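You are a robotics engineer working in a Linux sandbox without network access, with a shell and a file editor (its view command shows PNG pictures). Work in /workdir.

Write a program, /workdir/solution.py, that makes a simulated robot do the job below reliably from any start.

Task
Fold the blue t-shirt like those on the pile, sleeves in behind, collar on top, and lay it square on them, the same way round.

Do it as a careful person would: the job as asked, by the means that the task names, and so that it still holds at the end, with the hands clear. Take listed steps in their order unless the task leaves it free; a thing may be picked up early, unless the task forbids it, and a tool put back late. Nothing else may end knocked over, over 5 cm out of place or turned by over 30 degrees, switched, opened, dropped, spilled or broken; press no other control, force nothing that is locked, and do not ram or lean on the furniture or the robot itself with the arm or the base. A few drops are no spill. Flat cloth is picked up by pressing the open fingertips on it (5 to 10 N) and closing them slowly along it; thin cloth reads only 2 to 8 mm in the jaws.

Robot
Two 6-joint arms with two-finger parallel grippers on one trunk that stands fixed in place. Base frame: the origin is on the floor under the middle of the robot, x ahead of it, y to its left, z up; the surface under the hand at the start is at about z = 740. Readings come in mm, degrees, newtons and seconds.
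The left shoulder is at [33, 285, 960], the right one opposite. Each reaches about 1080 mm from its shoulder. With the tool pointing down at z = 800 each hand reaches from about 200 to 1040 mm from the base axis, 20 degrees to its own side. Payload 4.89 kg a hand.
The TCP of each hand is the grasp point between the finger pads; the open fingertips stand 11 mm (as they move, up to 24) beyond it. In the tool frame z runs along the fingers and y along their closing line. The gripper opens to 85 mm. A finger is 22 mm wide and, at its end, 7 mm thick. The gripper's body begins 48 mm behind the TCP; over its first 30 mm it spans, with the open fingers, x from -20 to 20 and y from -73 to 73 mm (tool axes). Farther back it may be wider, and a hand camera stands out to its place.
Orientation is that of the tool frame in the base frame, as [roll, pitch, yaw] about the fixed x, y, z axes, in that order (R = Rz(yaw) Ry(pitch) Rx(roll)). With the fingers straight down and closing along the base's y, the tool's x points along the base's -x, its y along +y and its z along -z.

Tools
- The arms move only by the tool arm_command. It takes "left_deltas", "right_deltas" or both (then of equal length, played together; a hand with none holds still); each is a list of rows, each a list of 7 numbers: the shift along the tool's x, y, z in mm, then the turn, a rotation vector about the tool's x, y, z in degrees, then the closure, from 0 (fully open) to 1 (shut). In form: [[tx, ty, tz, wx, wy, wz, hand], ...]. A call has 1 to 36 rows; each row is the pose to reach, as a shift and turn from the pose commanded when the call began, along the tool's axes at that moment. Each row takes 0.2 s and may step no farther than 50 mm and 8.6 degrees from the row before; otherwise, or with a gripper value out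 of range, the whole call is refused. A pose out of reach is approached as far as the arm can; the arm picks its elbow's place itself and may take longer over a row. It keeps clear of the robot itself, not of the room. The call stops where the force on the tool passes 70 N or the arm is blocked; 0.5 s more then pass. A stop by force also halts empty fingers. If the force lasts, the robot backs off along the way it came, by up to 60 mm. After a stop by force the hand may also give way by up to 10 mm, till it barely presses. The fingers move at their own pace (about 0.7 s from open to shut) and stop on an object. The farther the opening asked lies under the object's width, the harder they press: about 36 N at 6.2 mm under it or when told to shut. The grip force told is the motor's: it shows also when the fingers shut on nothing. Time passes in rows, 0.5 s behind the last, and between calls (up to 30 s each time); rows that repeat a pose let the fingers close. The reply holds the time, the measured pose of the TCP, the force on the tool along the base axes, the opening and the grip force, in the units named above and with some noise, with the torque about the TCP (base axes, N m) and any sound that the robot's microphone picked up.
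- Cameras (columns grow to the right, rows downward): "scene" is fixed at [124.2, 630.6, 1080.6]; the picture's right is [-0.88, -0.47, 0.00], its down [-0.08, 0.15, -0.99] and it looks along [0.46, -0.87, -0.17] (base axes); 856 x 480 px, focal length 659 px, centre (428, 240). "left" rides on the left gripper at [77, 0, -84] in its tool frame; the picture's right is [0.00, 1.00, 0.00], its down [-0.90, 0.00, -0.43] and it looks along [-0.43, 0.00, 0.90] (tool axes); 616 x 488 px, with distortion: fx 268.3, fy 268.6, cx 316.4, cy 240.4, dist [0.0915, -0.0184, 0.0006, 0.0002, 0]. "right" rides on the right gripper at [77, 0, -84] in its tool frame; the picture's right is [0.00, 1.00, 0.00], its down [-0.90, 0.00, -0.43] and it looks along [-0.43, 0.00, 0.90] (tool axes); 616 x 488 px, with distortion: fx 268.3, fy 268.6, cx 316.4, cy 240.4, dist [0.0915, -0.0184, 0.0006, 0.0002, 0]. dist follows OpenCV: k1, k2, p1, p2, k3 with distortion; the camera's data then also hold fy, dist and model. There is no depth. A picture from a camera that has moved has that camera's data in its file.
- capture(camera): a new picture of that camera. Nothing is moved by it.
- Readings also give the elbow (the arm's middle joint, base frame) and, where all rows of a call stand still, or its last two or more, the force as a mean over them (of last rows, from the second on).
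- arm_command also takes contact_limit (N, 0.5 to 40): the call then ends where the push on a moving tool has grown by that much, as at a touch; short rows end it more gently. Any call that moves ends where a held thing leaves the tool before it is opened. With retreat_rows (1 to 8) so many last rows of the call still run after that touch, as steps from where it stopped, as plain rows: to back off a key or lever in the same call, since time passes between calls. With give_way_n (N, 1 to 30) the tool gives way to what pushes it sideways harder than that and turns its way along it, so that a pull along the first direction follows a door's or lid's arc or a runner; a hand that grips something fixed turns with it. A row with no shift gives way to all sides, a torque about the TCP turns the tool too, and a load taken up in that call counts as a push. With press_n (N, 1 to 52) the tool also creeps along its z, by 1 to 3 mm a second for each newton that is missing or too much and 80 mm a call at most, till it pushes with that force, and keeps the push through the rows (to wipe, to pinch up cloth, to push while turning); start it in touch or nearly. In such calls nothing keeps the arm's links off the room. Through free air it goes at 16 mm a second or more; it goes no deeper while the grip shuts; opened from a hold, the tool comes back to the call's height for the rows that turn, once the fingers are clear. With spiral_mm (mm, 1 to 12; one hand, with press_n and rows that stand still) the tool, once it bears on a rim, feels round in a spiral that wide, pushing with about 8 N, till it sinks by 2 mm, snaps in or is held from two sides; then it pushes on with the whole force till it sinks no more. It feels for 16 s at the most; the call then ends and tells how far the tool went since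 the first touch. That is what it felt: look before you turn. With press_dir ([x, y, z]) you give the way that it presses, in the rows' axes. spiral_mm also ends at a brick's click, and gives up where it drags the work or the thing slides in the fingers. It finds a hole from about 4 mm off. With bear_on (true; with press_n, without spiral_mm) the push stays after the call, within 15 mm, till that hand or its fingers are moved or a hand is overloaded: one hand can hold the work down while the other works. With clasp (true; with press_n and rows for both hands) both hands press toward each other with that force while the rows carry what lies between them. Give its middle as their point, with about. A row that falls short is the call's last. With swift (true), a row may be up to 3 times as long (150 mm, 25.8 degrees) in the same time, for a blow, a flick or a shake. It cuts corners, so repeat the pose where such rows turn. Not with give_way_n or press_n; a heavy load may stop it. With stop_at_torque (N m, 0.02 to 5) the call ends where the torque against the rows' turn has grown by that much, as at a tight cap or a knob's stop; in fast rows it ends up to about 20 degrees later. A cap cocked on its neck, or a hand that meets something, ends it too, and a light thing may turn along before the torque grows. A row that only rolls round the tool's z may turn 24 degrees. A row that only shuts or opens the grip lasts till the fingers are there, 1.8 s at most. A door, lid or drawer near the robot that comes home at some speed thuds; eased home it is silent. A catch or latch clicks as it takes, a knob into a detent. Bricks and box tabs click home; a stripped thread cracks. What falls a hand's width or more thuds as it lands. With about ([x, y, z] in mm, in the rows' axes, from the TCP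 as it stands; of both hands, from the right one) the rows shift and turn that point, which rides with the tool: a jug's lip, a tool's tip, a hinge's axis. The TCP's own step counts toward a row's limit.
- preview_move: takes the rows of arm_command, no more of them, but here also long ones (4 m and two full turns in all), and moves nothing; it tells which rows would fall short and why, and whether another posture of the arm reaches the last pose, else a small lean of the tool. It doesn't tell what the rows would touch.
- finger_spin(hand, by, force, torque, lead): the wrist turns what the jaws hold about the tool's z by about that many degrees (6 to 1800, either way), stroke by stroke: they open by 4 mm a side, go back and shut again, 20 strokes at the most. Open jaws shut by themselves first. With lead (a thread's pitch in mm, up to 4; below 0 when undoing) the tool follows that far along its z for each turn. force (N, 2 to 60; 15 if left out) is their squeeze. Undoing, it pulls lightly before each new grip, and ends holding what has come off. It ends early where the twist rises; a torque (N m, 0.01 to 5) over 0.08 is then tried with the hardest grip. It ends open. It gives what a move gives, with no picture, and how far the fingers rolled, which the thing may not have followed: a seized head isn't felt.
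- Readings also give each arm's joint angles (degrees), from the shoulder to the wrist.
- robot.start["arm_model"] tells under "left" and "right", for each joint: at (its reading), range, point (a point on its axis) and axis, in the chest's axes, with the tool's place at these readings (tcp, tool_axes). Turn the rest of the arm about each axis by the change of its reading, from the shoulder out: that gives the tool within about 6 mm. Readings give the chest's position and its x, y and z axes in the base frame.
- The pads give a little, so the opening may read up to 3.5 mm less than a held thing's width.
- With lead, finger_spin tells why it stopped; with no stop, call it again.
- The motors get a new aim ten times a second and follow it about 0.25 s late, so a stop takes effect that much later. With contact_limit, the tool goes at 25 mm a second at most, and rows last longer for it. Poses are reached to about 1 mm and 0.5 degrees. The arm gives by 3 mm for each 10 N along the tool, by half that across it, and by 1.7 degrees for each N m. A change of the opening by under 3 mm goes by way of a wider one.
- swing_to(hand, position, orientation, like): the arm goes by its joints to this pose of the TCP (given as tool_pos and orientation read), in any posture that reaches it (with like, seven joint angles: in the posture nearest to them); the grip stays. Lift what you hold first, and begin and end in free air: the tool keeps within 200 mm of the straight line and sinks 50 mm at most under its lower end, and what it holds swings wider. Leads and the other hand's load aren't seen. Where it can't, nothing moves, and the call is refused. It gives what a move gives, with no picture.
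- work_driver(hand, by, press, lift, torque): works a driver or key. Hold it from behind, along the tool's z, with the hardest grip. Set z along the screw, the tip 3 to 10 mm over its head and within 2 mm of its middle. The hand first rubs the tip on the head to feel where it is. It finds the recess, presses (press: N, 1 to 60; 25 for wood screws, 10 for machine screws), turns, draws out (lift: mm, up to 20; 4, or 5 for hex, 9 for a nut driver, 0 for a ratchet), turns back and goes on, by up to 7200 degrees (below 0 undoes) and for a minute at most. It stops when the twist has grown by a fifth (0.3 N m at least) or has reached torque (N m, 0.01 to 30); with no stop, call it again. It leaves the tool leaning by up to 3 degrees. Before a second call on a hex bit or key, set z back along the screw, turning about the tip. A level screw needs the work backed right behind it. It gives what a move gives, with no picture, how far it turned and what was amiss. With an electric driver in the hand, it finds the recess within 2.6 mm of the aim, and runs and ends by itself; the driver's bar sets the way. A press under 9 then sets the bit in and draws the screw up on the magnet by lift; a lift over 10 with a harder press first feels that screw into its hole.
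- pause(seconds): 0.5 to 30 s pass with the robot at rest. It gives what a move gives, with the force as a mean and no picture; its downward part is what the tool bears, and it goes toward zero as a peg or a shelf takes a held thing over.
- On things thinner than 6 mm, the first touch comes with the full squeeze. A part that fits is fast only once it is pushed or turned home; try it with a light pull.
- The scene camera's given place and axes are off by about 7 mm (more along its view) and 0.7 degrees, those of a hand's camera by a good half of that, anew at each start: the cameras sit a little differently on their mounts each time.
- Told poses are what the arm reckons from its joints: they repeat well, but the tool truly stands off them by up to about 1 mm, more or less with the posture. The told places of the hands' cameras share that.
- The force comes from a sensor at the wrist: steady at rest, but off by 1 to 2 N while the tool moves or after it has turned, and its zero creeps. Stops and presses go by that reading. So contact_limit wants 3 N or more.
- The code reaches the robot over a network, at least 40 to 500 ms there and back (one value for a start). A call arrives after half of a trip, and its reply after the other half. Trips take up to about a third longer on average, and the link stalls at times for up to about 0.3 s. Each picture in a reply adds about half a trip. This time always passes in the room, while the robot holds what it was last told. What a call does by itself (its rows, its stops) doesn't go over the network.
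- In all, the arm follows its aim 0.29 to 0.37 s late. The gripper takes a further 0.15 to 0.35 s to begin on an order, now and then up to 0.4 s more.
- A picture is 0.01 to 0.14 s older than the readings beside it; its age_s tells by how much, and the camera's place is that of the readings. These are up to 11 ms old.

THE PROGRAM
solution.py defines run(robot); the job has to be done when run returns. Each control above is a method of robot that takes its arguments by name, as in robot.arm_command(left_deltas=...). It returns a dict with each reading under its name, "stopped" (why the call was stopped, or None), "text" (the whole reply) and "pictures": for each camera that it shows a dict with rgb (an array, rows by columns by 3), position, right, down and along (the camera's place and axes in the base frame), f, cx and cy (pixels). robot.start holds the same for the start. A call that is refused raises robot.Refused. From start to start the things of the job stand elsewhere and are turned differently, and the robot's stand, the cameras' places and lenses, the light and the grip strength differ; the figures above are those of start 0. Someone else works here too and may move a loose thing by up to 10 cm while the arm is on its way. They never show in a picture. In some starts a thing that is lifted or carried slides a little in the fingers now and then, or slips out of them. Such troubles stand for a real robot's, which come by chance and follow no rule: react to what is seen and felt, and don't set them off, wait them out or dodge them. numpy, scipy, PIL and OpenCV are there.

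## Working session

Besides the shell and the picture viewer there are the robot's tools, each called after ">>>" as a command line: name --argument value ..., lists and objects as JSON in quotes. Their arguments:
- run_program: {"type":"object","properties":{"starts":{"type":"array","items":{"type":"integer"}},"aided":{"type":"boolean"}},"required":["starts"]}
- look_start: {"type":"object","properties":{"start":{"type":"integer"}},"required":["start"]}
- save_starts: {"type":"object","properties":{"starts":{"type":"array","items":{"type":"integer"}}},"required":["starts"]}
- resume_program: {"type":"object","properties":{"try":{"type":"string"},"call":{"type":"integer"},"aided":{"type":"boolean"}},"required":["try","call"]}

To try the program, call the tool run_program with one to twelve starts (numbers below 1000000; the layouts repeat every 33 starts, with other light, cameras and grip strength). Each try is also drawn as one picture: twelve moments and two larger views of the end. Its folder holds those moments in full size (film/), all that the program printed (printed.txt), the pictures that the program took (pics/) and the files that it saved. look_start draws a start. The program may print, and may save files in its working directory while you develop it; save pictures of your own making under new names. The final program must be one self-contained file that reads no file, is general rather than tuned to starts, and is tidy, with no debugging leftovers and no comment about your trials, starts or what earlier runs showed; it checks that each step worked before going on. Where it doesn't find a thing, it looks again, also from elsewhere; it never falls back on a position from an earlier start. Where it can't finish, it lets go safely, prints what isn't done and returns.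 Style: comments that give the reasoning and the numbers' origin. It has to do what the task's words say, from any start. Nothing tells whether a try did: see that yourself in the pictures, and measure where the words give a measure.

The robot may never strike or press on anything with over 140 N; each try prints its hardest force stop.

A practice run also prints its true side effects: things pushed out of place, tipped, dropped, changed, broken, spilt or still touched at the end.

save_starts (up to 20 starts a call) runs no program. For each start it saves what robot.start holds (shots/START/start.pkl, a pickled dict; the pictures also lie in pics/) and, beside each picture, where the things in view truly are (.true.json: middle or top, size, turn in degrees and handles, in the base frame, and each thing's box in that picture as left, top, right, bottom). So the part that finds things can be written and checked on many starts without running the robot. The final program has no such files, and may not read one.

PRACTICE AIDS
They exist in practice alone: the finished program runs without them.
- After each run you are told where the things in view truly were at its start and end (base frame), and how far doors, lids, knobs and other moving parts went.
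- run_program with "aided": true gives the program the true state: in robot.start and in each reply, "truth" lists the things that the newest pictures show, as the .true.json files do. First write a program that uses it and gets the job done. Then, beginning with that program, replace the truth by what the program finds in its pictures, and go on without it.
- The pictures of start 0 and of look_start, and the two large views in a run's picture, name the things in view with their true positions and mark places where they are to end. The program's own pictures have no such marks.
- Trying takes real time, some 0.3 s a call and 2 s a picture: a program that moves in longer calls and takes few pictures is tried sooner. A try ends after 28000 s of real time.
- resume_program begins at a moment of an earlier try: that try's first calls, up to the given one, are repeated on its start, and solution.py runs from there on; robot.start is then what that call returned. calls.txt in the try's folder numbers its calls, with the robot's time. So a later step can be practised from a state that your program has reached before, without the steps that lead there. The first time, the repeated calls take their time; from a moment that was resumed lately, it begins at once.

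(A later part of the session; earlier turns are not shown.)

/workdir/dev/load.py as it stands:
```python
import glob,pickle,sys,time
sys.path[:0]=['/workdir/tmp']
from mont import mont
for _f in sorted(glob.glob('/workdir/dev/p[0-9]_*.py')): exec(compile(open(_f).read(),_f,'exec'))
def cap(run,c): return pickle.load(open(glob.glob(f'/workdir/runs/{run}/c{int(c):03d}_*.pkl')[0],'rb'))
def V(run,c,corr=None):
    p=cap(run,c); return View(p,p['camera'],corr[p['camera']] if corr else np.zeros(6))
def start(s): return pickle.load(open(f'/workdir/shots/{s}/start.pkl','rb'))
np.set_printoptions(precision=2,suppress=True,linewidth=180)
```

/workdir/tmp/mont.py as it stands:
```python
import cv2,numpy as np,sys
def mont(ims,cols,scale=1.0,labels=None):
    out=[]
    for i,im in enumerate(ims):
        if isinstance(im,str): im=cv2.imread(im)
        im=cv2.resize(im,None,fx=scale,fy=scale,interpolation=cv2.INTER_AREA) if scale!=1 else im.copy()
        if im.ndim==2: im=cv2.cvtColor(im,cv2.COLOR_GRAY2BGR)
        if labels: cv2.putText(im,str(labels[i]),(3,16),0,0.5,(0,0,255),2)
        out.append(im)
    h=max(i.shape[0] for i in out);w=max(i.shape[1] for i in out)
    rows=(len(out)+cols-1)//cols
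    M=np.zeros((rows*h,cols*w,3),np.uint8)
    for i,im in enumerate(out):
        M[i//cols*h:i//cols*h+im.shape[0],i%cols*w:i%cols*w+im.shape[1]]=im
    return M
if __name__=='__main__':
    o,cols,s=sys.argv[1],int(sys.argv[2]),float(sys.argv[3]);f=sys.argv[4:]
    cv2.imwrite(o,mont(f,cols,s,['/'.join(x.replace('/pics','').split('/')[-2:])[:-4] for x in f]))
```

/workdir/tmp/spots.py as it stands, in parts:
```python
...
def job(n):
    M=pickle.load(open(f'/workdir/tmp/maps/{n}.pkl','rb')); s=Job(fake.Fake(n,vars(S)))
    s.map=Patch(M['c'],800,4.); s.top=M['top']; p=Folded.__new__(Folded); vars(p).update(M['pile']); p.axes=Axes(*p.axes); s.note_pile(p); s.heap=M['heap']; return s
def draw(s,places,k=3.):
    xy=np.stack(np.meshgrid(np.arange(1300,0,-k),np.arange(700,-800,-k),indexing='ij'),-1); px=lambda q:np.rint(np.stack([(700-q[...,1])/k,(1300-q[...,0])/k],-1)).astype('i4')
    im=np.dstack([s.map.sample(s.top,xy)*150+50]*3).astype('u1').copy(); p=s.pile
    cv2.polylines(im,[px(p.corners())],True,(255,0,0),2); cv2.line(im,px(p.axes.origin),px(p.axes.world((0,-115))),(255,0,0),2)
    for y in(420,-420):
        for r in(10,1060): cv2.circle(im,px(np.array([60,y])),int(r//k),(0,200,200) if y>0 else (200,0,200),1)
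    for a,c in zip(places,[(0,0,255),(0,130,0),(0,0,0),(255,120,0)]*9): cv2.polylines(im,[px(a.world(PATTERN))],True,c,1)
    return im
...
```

View /workdir/tmp/a.png

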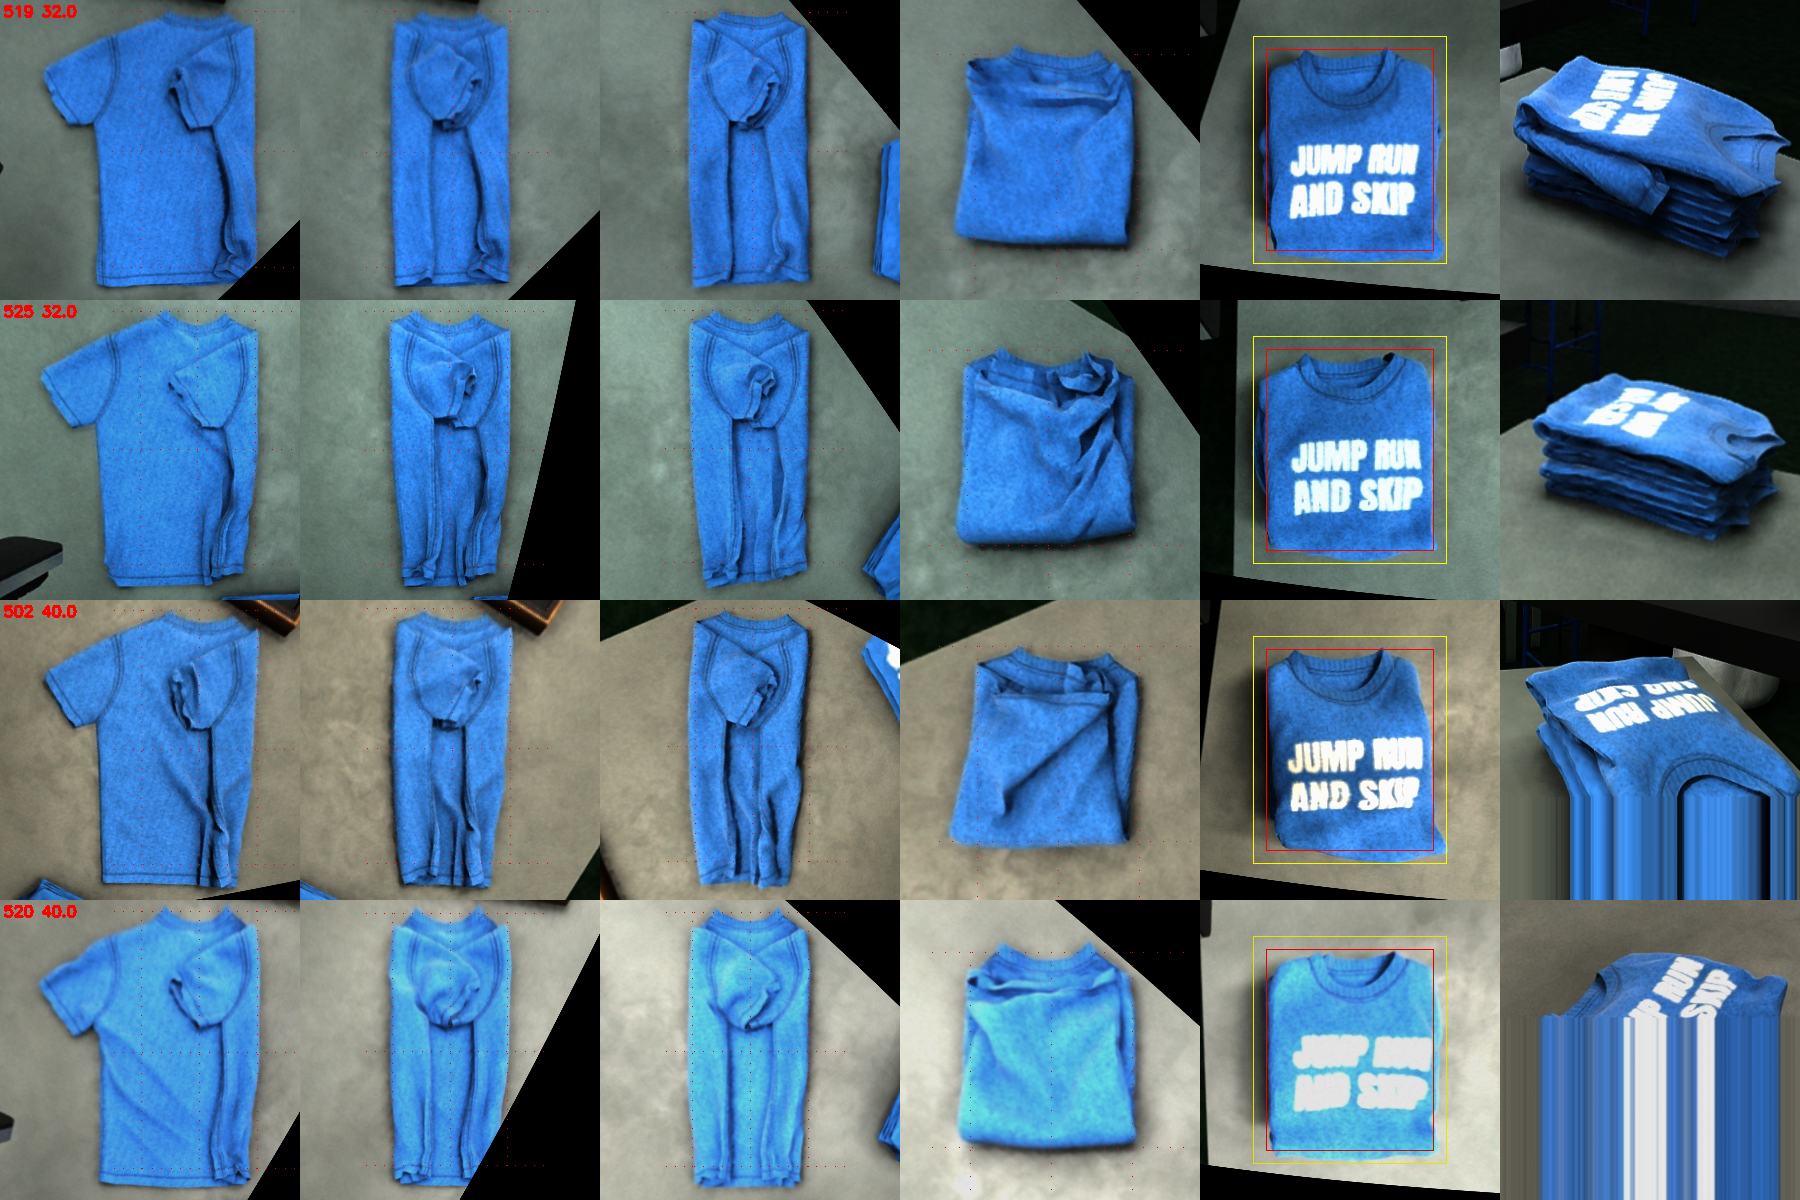

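View /workdir/tmp/b.png

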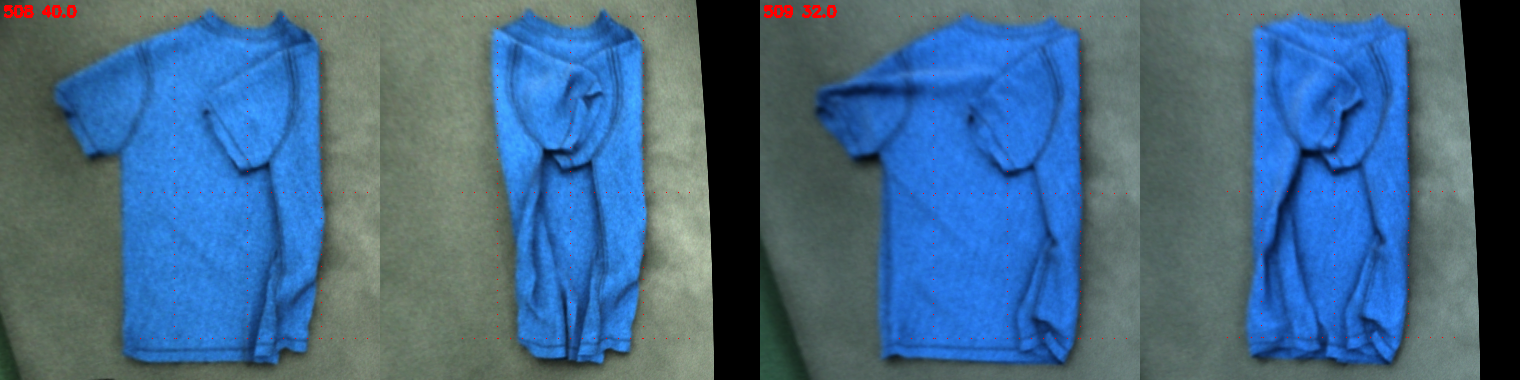

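```bash
cd /workdir/tmp; cat jb.py spots.py; cat dryall.sh
```

```text
exec(open('/workdir/dev/load.py').read())
sys.path.insert(0,'/workdir/dev'); import fake,os
def job(n):
    M=pickle.load(open(f'/workdir/tmp/maps/{n}.pkl','rb')); s=Job(fake.Fake(n,globals())); s.map=Patch(M['c'],800,4.); s.top=M['top']; p=Folded.__new__(Folded); vars(p).update(M['pile']); p.axes=Axes(*p.axes); s.note_pile(p); return s
if __name__=='__main__':
  C=range(100,291,10); print('  ',*['%3d'%c for c in C])
  for n in range(33):
    if not os.path.exists(f'maps/{n}.pkl'): continue
    s=job(n); cells=s.map.xy[::2,::2][s.room[::2,::2]>130]; out=[]
    for c in C:
        A=centred(PATTERN,cells[:,None],np.full((len(cells),1),float(c))); m=s.map.sample(s.room,A.world(PATTERN[::2])).min(1)
        hem=A.world(np.array([[0,420.]]))[:,0]; far=np.max([np.linalg.norm(hem-a.base[:2],axis=1) for a in s.body.arms.values()],0)
        out.append(np.max(m[far<1040],initial=-99))
    print('%2d'%n,*['%3d'%x for x in out],'pile',s.pile.axes.origin.round(),round(s.pile.axes.collar))
"""spots.py layouts: for each collar direction, best roomy spot by guess; draw"""
import sys,os; sys.path[:0]=['/workdir','/workdir/dev','/workdir/tmp']
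import solution as S,fake,numpy as np,pickle,time
from solution import *
from mont import mont
def job(n):
    M=pickle.load(open(f'/workdir/tmp/maps/{n}.pkl','rb')); s=Job(fake.Fake(n,vars(S)))
    s.map=Patch(M['c'],800,4.); s.top=M['top']; p=Folded.__new__(Folded); vars(p).update(M['pile']); p.axes=Axes(*p.axes); s.note_pile(p); s.heap=M['heap']; return s
def draw(s,places,k=3.):
    xy=np.stack(np.meshgrid(np.arange(1300,0,-k),np.arange(700,-800,-k),indexing='ij'),-1); px=lambda q:np.rint(np.stack([(700-q[...,1])/k,(1300-q[...,0])/k],-1)).astype('i4')
    im=np.dstack([s.map.sample(s.top,xy)*150+50]*3).astype('u1').copy(); p=s.pile
    cv2.polylines(im,[px(p.corners())],True,(255,0,0),2); cv2.line(im,px(p.axes.origin),px(p.axes.world((0,-115))),(255,0,0),2)
    for y in(420,-420):
        for r in(10,1060): cv2.circle(im,px(np.array([60,y])),int(r//k),(0,200,200) if y>0 else (200,0,200),1)
    for a,c in zip(places,[(0,0,255),(0,130,0),(0,0,0),(255,120,0)]*9): cv2.polylines(im,[px(a.world(PATTERN))],True,c,1)
    return im
if __name__=='__main__':
  ims=[]
  for n in map(int,sys.argv[1:]):
    s=job(n); length=s.pile.size[1]
    cells=s.map.xy[::3,::3][s.room[::3,::3]>150]; res=[]
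    for c in range(0,360,10):
        ax=Axes(Axes(cells[:,None],c).world(-PATTERN.mean(0)),c)
        room=s.map.sample(s.room,ax.world(PATTERN[::3])).min(-1)
        sw=[s.map.sample(s.room,ax.world(PATTERN[::3]-50*heading(16)*[t,1])).min(-1) for t in(1,-1)]
        sides=[ax.world((CORNERS-[(50,20),(20,5)])*[side,1]) for side in(1,-1)]
        g=sum(s.guess((p,0)) for p in sides)+s.guess(*[(ax.world(mirrored(GRIP_U,v)),0) for v in(HEM[1]+30,80)])+s.guess((ax.world(mirrored(GRIP_U,length)),0),(s.pile.axes.world(mirrored(-GRIP_U,length)),0))
        for t,w in zip((1,-1),sw):
            gg=np.where((room>15)&(w>-5),g+s.guess((ax.world((CORNERS*[-1,1]-[70,100])*[t,1]),420)),1e9); k=gg.argmin(); res.append((gg[k],c,t,ax.origin[k,0],room[k],w[k]))
    res.sort(key=lambda r:r[0]); print(n,[(round(r[0]),r[1],r[2],R1(r[3])) for r in res[:10]])
    ims.append(draw(s,[Axes(r[3],r[1]) for r in res[:4]]))
  cv2.imwrite('a.png',mont(ims,3,1,sys.argv[1:]))
cd /workdir/tmp; export OMP_NUM_THREADS=1 OPENBLAS_NUM_THREADS=1; echo ${@:-$(ls maps | sed 's/.pkl//' | sort -n)} | xargs -n1 -P2 sh -c 'python3 dry2.py $0 2>&1 | awk "/!!/{if(n++<3)print;next}{print}" | tail -4'
```

```bash
cd /workdir/dev; cat p1_arm.py p2_move.py
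```

```text
# ------------------------ The arms

class Arm:
    """Closed-form posture of one arm (elbow up, wrist ahead, as it starts) and balls that cover it."""

    # Balls on the hand, (x, y, z, radius) in tool axes from the TCP: fingers, their links, body,
    # wrist housing, camera, and a boss on the back that stands 52 mm off the axis.
    HAND = np.array([[0, 14, 2, 16], [0, -14, 2, 16], [0, 32, -42, 25], [0, -32, -42, 25],
                     [0, 0, -90, 42], [0, 0, -140, 42], [0, 0, -190, 42], [0, 0, -235, 45],
                     [0, 0, -270, 45], [80, 0, -92, 27], [-33, 14, -88, 24], [-33, -14, -88, 24]], float)
    # Then wrist joints, forearm, elbow and upper arm, as large as the robot's own check takes them.
    RADII = np.r_[HAND[:, 3], 45, 45, 45, 45, 50, 50, 56, 72, 72, 65, 72, 74, 74, 76]

    def __init__(self, model):
        point = np.array(model["point"], float) + model["chest"]
        axis = np.array(model["axis"], float)
        self.base = point[0]
        self.side = -np.sign(axis[0][2])                       # +1 left, -1 right
        in_plane = lambda v: np.linalg.norm(v - (v @ axis[1]) * axis[1])
        self.upper = in_plane(point[3] - point[1])
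        self.fore = in_plane(point[4] - point[3])
        self.offset = abs((point[5] - point[0]) @ axis[1])
        self.knuckle = abs((point[6] - point[5]) @ axis[5])
        self.hand = abs((np.array(model["tcp"]) + model["chest"] - point[5]) @ axis[6])

    def posture(self, tip, frames):
        """For fingertips at `tip` and each tool frame: reach to spare (mm), last joint (degrees),
        how squarely the wrist is bent (0 = singular) and the balls' centres."""
        x, z = frames[..., 0], frames[..., 2]
        tcp = tip - TIP * z
        wrist = tcp - self.hand * z
        d = wrist - self.base
        radius = np.maximum(np.hypot(d[:, 0], d[:, 1]), self.offset + 1)
        swing = np.arctan2(d[:, 1], d[:, 0]) + self.side * np.arcsin(self.offset / radius)
        ahead = np.stack([np.cos(swing), np.sin(swing), 0 * swing], -1)
        across = np.cross(UP, ahead)
        out = self.side * across
        knuckle = np.cross(z, across)
        bend = np.linalg.norm(knuckle, axis=-1)
        knuckle = unit(knuckle)
        inner = wrist - self.knuckle * knuckle
        end = inner + self.offset * out
        span = np.linalg.norm(end - self.base, axis=-1)
        line = (end - self.base) / span[:, None]
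        along = np.minimum((span ** 2 + self.upper ** 2 - self.fore ** 2) / (2 * span), self.upper)
        elbow = (self.base + along[:, None] * line
                 + np.sqrt(self.upper ** 2 - along ** 2)[:, None] * np.cross(line, across))
        spin = np.degrees(np.arctan2(np.sum(np.cross(knuckle, x) * z, -1), -np.sum(knuckle * x, -1)))
        links = [inner + 30 * knuckle, inner - 25 * knuckle, end - 70 * out, end - 20 * out, end + 34 * out]
        links += [end + k * (elbow - end) for k in (0.2, 0.4, 0.6, 0.8)]
        links += [elbow] + [elbow + k * (self.base - elbow) - self.offset * out for k in (0, 0.25, 0.5)]
        links += [elbow - 185 * out]
        balls = np.concatenate([tcp[:, None] + self.HAND[:, :3] @ frames.transpose(0, 2, 1),
                                np.stack(links, 1)], 1)
        spare = np.minimum(self.upper + self.fore - span, np.minimum(span - 150, radius - self.offset - 60))
        return spare, self.side * spin, bend, balls


def gaps_between(balls_a, balls_b):
    """Least clearance between two arms for every pair of their postures."""
    a, b = balls_a.astype("f4"), balls_b.astype("f4")
    centre = a[:, 0].mean(0)
    a, b = (a - centre).reshape(-1, 3), (b - centre).reshape(-1, 3)
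    d = np.sqrt(np.maximum((a * a).sum(1)[:, None] + (b * b).sum(1) - 2 * a @ b.T, 0))
    radii = Arm.RADII.astype("f4")
    d = (d.reshape(len(balls_a), len(radii), -1) - radii[:, None]).min(1)
    return (d.reshape(len(balls_a), len(balls_b), -1) - radii).min(2)


class Stop:
    """A waypoint: for each hand a pose [x, y, z, yaw, lean x, lean y] of its fingertips. The lean is
    a wish; `kind` says how far the planner may depart from it. `speed` (mm/s) is for the way there."""

    # (pitch, roll) choices, and the cost of being 30 degrees off the wish. A pinch needs both
    # fingertips on the table, so it allows no roll; hanging cloth hardly cares how the hand leans.
    ANY = np.array([(p, r) for p in range(-84, 85, 12) for r in range(-84, 85, 12) if np.hypot(p, r) < 88], float)
    LEANS = {"pinch": (np.array([(p, 0) for p in range(-60, 61, 4)], float), 3.0),
             "low": (ANY, 1.0), "free": (ANY, 0.15)}

    def __init__(self, poses, kind="free", speed=230.0, name=None):
        self.poses, self.kind, self.speed, self.name = poses, kind, speed, name
        self.slides = {}        # how the hands shift here with their leans kept, one after the other

    def leans(self, pose):
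        """The leans to choose from, and what each costs."""
        if self.kind not in self.LEANS:
            return pose[None, 4:], np.zeros(1)
        choices, weight = self.LEANS[self.kind]
        axes = heading(pose[3] + np.array([0, 90]))
        leans = (choices + [0, (self.kind == "pinch") * axes[1] @ pose[4:]]) @ axes
        return leans, weight * ((leans - pose[4:]) ** 2).sum(1) / 900


def leaned(yaw, lean):
    """Tool frame for a yaw and a lean: the horizontal vector (degrees) that the fingers swing along."""
    lean = np.asarray(lean, float)
    tilt = np.stack([lean[..., 1], -lean[..., 0], 0 * lean[..., 0]], -1)
    return Rotation.from_rotvec(tilt, degrees=True).as_matrix() @ tool_frames(yaw)


def rows_for(steps, speed):
    """How many rows these changes of pose take. A row lasts 0.2 s and may turn by up to 8.6 degrees."""
    return np.maximum(np.linalg.norm(steps[..., :3], axis=-1) / (0.2 * speed),
                      (abs(steps[..., 3]) + np.linalg.norm(steps[..., 4:], axis=-1)) / 8.3)


class Body:
    """Plans and plays the moves of both arms."""

    IMPOSSIBLE = 1000.0

    def __init__(self, robot):
        self.robot = robot
        self.now = robot.start
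        chest = np.array(robot.start["chest position"], float)
        self.arms = {h: Arm(dict(robot.start["arm_model"][h], chest=chest)) for h in HANDS}
        self.opening = {h: FULL_OPEN for h in HANDS}
        self.ground = lambda xy: np.full(xy.shape[:-1], TABLE)

    def frame(self, hand):
        return Rotation.from_euler("xyz", self.now[hand + "_orientation"], degrees=True).as_matrix()

    def tip(self, hand):
        return np.array(self.now[hand + "_tool_pos"]) + TIP * self.frame(hand)[:, 2]

    def unwound(self, hand, tip, yaw):
        """The same yaw, counted so that going straight to it never passes the last joint's stop."""
        arm = self.arms[hand]
        ahead = bearing(tip - arm.base) + 12 * arm.side
        return ahead + wrap(yaw - ahead)

    def pose(self, hand):
        frame, tip = self.frame(hand), self.tip(hand)
        lean = unit(frame[:2, 2]) * np.degrees(np.arccos(np.clip(-frame[2, 2], -1, 1)))
        upright = leaned(0, lean).T @ frame
        yaw = np.degrees(np.arctan2(upright[0, 1], upright[0, 0]))
        joints = self.now[hand + "_joint angles"]
        rough = self.arms[hand].side * (joints[-1] - joints[0])
        return np.r_[tip, rough + wrap(yaw - rough), lean]

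    def choices(self, hand, stop, pose, caution=0.0):
        """Cost and covering balls for the best leans of one hand at one waypoint. Plans for cloth that
        is yet to be laid take `caution`: it may come to lie 25 mm off."""
        arm, (leans, cost) = self.arms[hand], stop.leans(pose)
        frames = leaned(pose[3], leans)
        spare, spin, bend, balls = arm.posture(pose[:3], frames)
        if hand in stop.slides:
            spare = np.minimum(spare, arm.posture(pose[:3] + stop.slides[hand], frames)[0])
        rough = arm.side * (pose[3] - bearing(pose[:3] - arm.base)) - 12
        spin = rough + wrap(spin - rough)
        upper = balls[:, 2:-5]
        room = (upper[..., 2] - Arm.RADII[2:-5] - self.ground(upper[..., :2])).min(1)
        post = (np.hypot(balls[..., 0] - arm.base[0], balls[..., 1]) - Arm.RADII - 50).min(1)
        least = 6 if caution or stop.kind == "pinch" else 0
        lack = np.maximum.reduce([least - spare, abs(spin) - 172 + 10 * caution, 100 * (0.3 - bend), 3 - room, -post])
        cost = (cost + (1 + 6 * caution) * (np.maximum(35 - spare, 0) / 20) ** 2 + (np.maximum(20 - room, 0) / 15) ** 2
                + np.where(lack > 0, self.IMPOSSIBLE + 20 * lack, 0))
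        keep = np.argsort(cost)[:32]
        return cost[keep], leans[keep], balls[keep]

    def plan(self, stops, from_here=True, flips=(0, 180)):
        """Choose for each hand which way round its jaws stand, and its lean at every waypoint, so
        that all is in reach and clear (dynamic programming). Gives (cost, [(stop, poses)])."""
        hands, first = list(stops[0].poses), int(from_here)
        stops = [Stop({h: self.pose(h) for h in hands}, "start")] * first + list(stops)
        marks, steps = [0.0], [stops[0]]
        for i, (before, stop) in enumerate(zip(stops, stops[1:])):
            way = max(np.linalg.norm(stop.poses[h][:3] - before.poses[h][:3]) for h in hands)
            # The first leg is cut finer: there the wrists turn far and the hands pass each other.
            parts = int(way // 70) + 4 if before.kind == "start" else int(way // 110) + 1
            marks += [i + k / parts for k in range(1, parts + 1)]
            steps += [Stop(None, "free", stop.speed)] * (parts - 1) + [stop]
        options = {h: [] for h in hands}
        for h in hands:
            for flip in flips:
                poses = np.array([stop.poses[h] for stop in stops])
                poses[first:, 3] += self.unwound(h, poses[first, :3], poses[first, 3] + flip) - poses[first, 3]
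                track = np.column_stack([np.interp(marks, range(len(stops)), column) for column in poses.T])
                options[h].append((track, [self.choices(h, step, pose, 1 - first) for step, pose in zip(steps, track)]))
        best = (np.inf, None)
        bound = lambda pair: sum(c[0][0] for _, table in pair for c in table[first:])
        for pair in sorted(product(*options.values()), key=bound):
            if bound(pair) >= best[0]:
                break
            cost, leans = self.cheapest_leans(steps, [table for _, table in pair], 1 - first)
            cost += sum(np.abs(np.diff(track[:, 3])).sum() for track, _ in pair) / 300
            tracks = {h: np.column_stack([pair[k][0][:, :4], np.array(leans)[:, k]]) for k, h in enumerate(hands)}
            cost += self.IMPOSSIBLE * self.brushing(tracks)
            if cost < best[0]:
                best = (cost, [(step, {h: tracks[h][i] for h in hands}) for i, step in enumerate(steps)][first:])
        return best

    def brushing(self, tracks):
        """Whether the arms would touch between waypoints that are clear themselves."""
        balls = []
        for hand, track in tracks.items():
            poses = np.concatenate([track[:-1] + part * np.diff(track, axis=0) for part in (0.33, 0.67)])
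            balls.append(self.arms[hand].posture(poses[:, :3], leaned(poses[:, 3], poses[:, 4:]))[3])
        return gaps_between(*balls).diagonal().min() < 2

    def cheapest_leans(self, steps, tables, caution):
        total, back, previous = 0.0, [], None
        for i, step in enumerate(steps):
            first = tables[0][i]
            second = tables[1][i] if len(tables) == 2 else (np.zeros(1), np.zeros((1, 2)), None)
            cost = first[0][:, None] + second[0]
            if second[2] is not None:
                slides = np.cumsum([np.zeros(3)] + [s * slide for s, slide in zip((1, -1), step.slides.values())], 0)
                gap = np.min([gaps_between(first[2] + slide, second[2]) for slide in slides], 0) - 6 * caution
                cost = (cost + (np.maximum(35 - gap, 0) / 20) ** 2 + (np.clip(16 - gap, 0, 20) / 3) ** 2
                        + self.IMPOSSIBLE * (gap < 8))
            if step.kind == "start":
                cost = 0 * cost
            if previous is not None:
                change = [((old[:, None] - new[1]) ** 2).sum(2) / 1200 for old, new in zip(previous, (first, second))]
                half = total[:, None, :] + change[0][:, :, None]
                whole = half.min(0)[:, :, None] + change[1]
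                back.append((half.argmin(0), whole.argmin(1)))
                total = whole.min(1)
            total = total + cost
            previous = (first[1], second[1])
        picks = [np.unravel_index(total.argmin(), total.shape)]
        for from_first, from_second in back[::-1]:
            b = from_second[picks[0]]
            picks.insert(0, (from_first[picks[0][0], b], b))
        return total.min(), [[table[i][1][pick[k]] for k, table in enumerate(tables)] for i, pick in enumerate(picks)]

    def command(self, tracks, **options):
        """One call: for each hand a list of poses, at the opening last set for it."""
        rows = {}
        for hand, poses in tracks.items():
            origin, axes = np.array(self.now[hand + "_tool_pos"]), self.frame(hand)
            rows[hand + "_deltas"], pose = [], self.pose(hand)
            for aim in poses:
                step = aim - pose
                step[3] = wrap(step[3])
                pose = pose + step / max(1.0, rows_for(step, 230.0))     # a hand that fell short catches up
                frame = leaned(pose[3], pose[4:])
                shift = axes.T @ (pose[:3] - TIP * frame[:, 2] - origin)
                turn = Rotation.from_matrix(axes.T @ frame).as_rotvec(degrees=True)
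                rows[hand + "_deltas"].append([*map(float, shift), *map(float, turn), self.closure(hand)])
        self.now = self.robot.arm_command(**rows, **options)

    def closure(self, hand):
        return float(np.clip(1 - self.opening[hand] / FULL_OPEN, 0, 1))

    def play(self, route, until=None, **options):
        """Follow a planned route up to the waypoint of that name, and take that part off it."""
        part = []
        while route and not (part and until and part[-1][0].name == until):
            part.append(route.pop(0))
        hands = list(part[0][1])
        knots = {h: np.array([self.pose(h)] + [poses[h] for _, poses in part]) for h in hands}
        speeds = np.array([stop.speed for stop, _ in part])
        spans = np.max([rows_for(np.diff(knots[h], axis=0), speeds) for h in hands], axis=0, initial=0.05)
        clock = np.r_[0, np.cumsum(spans)]
        # Shorter first and last rows keep hanging cloth from swinging.
        count = int(np.ceil(clock[-1] + 1.0))
        pace = np.ones(count)
        pace[[0, -1]] = 0.5
        times = np.cumsum(pace) * clock[-1] / pace.sum()
        tracks = {h: np.column_stack([np.interp(times, clock, column) for column in knots[h].T]) for h in hands}
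        begin = 0
        while begin < count:
            end = min(begin + 36, count)
            for h in hands:       # a rotation vector cannot tell half a turn or more
                far = np.flatnonzero(np.abs(tracks[h][begin:end, 3:] - tracks[h][begin, 3:]).sum(1) > 165)
                end = begin + far[0] if len(far) else end
            self.command({h: tracks[h][begin:end] for h in hands}, **options)
            # A row that is a little out of reach ends the call; the rest is still good.
            off = np.max([np.linalg.norm((tracks[h][begin:end] - self.pose(h)) * [1, 1, 1, 0, 1, 1], axis=1)
                          + abs(wrap(tracks[h][begin:end, 3] - self.pose(h)[3])) for h in hands], 0)
            if self.now["stopped"] or off.min() > 20:
                return False
            begin = end if off[-1] < 10 else begin + off.argmin() + 1
        return True

    def grip(self, openings, rows=1, shifts=None, **options):
        """Move the fingers in so many equal steps, while the hands make the given shifts (base axes)."""
        deltas = {}
        for hand, opening in openings.items():
            before = np.r_[np.zeros(6), self.closure(hand)]
            self.opening[hand] = opening
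            shift = self.frame(hand).T @ shifts[hand] if shifts else np.zeros(3)
            deltas[hand + "_deltas"] = np.linspace(before, np.r_[shift, 0, 0, 0, self.closure(hand)], rows + 1)[1:].tolist()
        self.now = self.robot.arm_command(**deltas, **options)

    def viewpoint(self, hand, target, distance, yaw, aside):
        """Pose that has `target` in the middle of the finger-free part of the picture, from as
        nearly above `target + aside` as the arm reaches."""
        arm = self.arms[hand]
        home = unit(arm.base[:2] - target[:2])
        best = (np.inf, None)
        for slant in range(-24, 60, 4):
            ray = unit(np.r_[-aside / distance - np.tan(np.radians(slant)) * home, -1])
            # That middle lies 10 degrees off the fingers' direction.
            lean = unit(ray[:2]) * np.degrees(np.arccos(-ray[2])) - 10 * heading(yaw)
            tip = target - distance * ray - leaned(yaw, lean) @ (CAMERA - [0, 0, TIP])
            pose = np.r_[tip, self.unwound(hand, tip, yaw), lean]
            cost = self.choices(hand, Stop(None, "fixed"), pose)[0][0] + abs(slant) / 8
            if cost < best[0]:
                best = (cost, pose)
        return best[1]
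```

```bash
cd /workdir/tmp; ls maps; cat > all.py <<'E'
import sys; a=sys.argv[1:]; sys.argv=['x']
exec(open('spots.py').read().split("if __name__")[0])
ims=[]
for n in map(int,a):
    s=job(n); im=draw(s,[],k=4.); ims.append(im)
cv2.imwrite('a.png',mont(ims,5,1,a))
E
rm -f a.png; python3 all.py $(ls maps | sed 's/.pkl//' | sort -n)
```

```text
0.pkl
1.pkl
10.pkl
11.pkl
12.pkl
13.pkl
14.pkl
15.pkl
16.pkl
17.pkl
18.pkl
19.pkl
2.pkl
20.pkl
21.pkl
22.pkl
23.pkl
24.pkl
25.pkl
26.pkl
27.pkl
28.pkl
29.pkl
3.pkl
30.pkl
31.pkl
32.pkl
4.pkl
5.pkl
6.pkl
7.pkl
8.pkl
9.pkl
```

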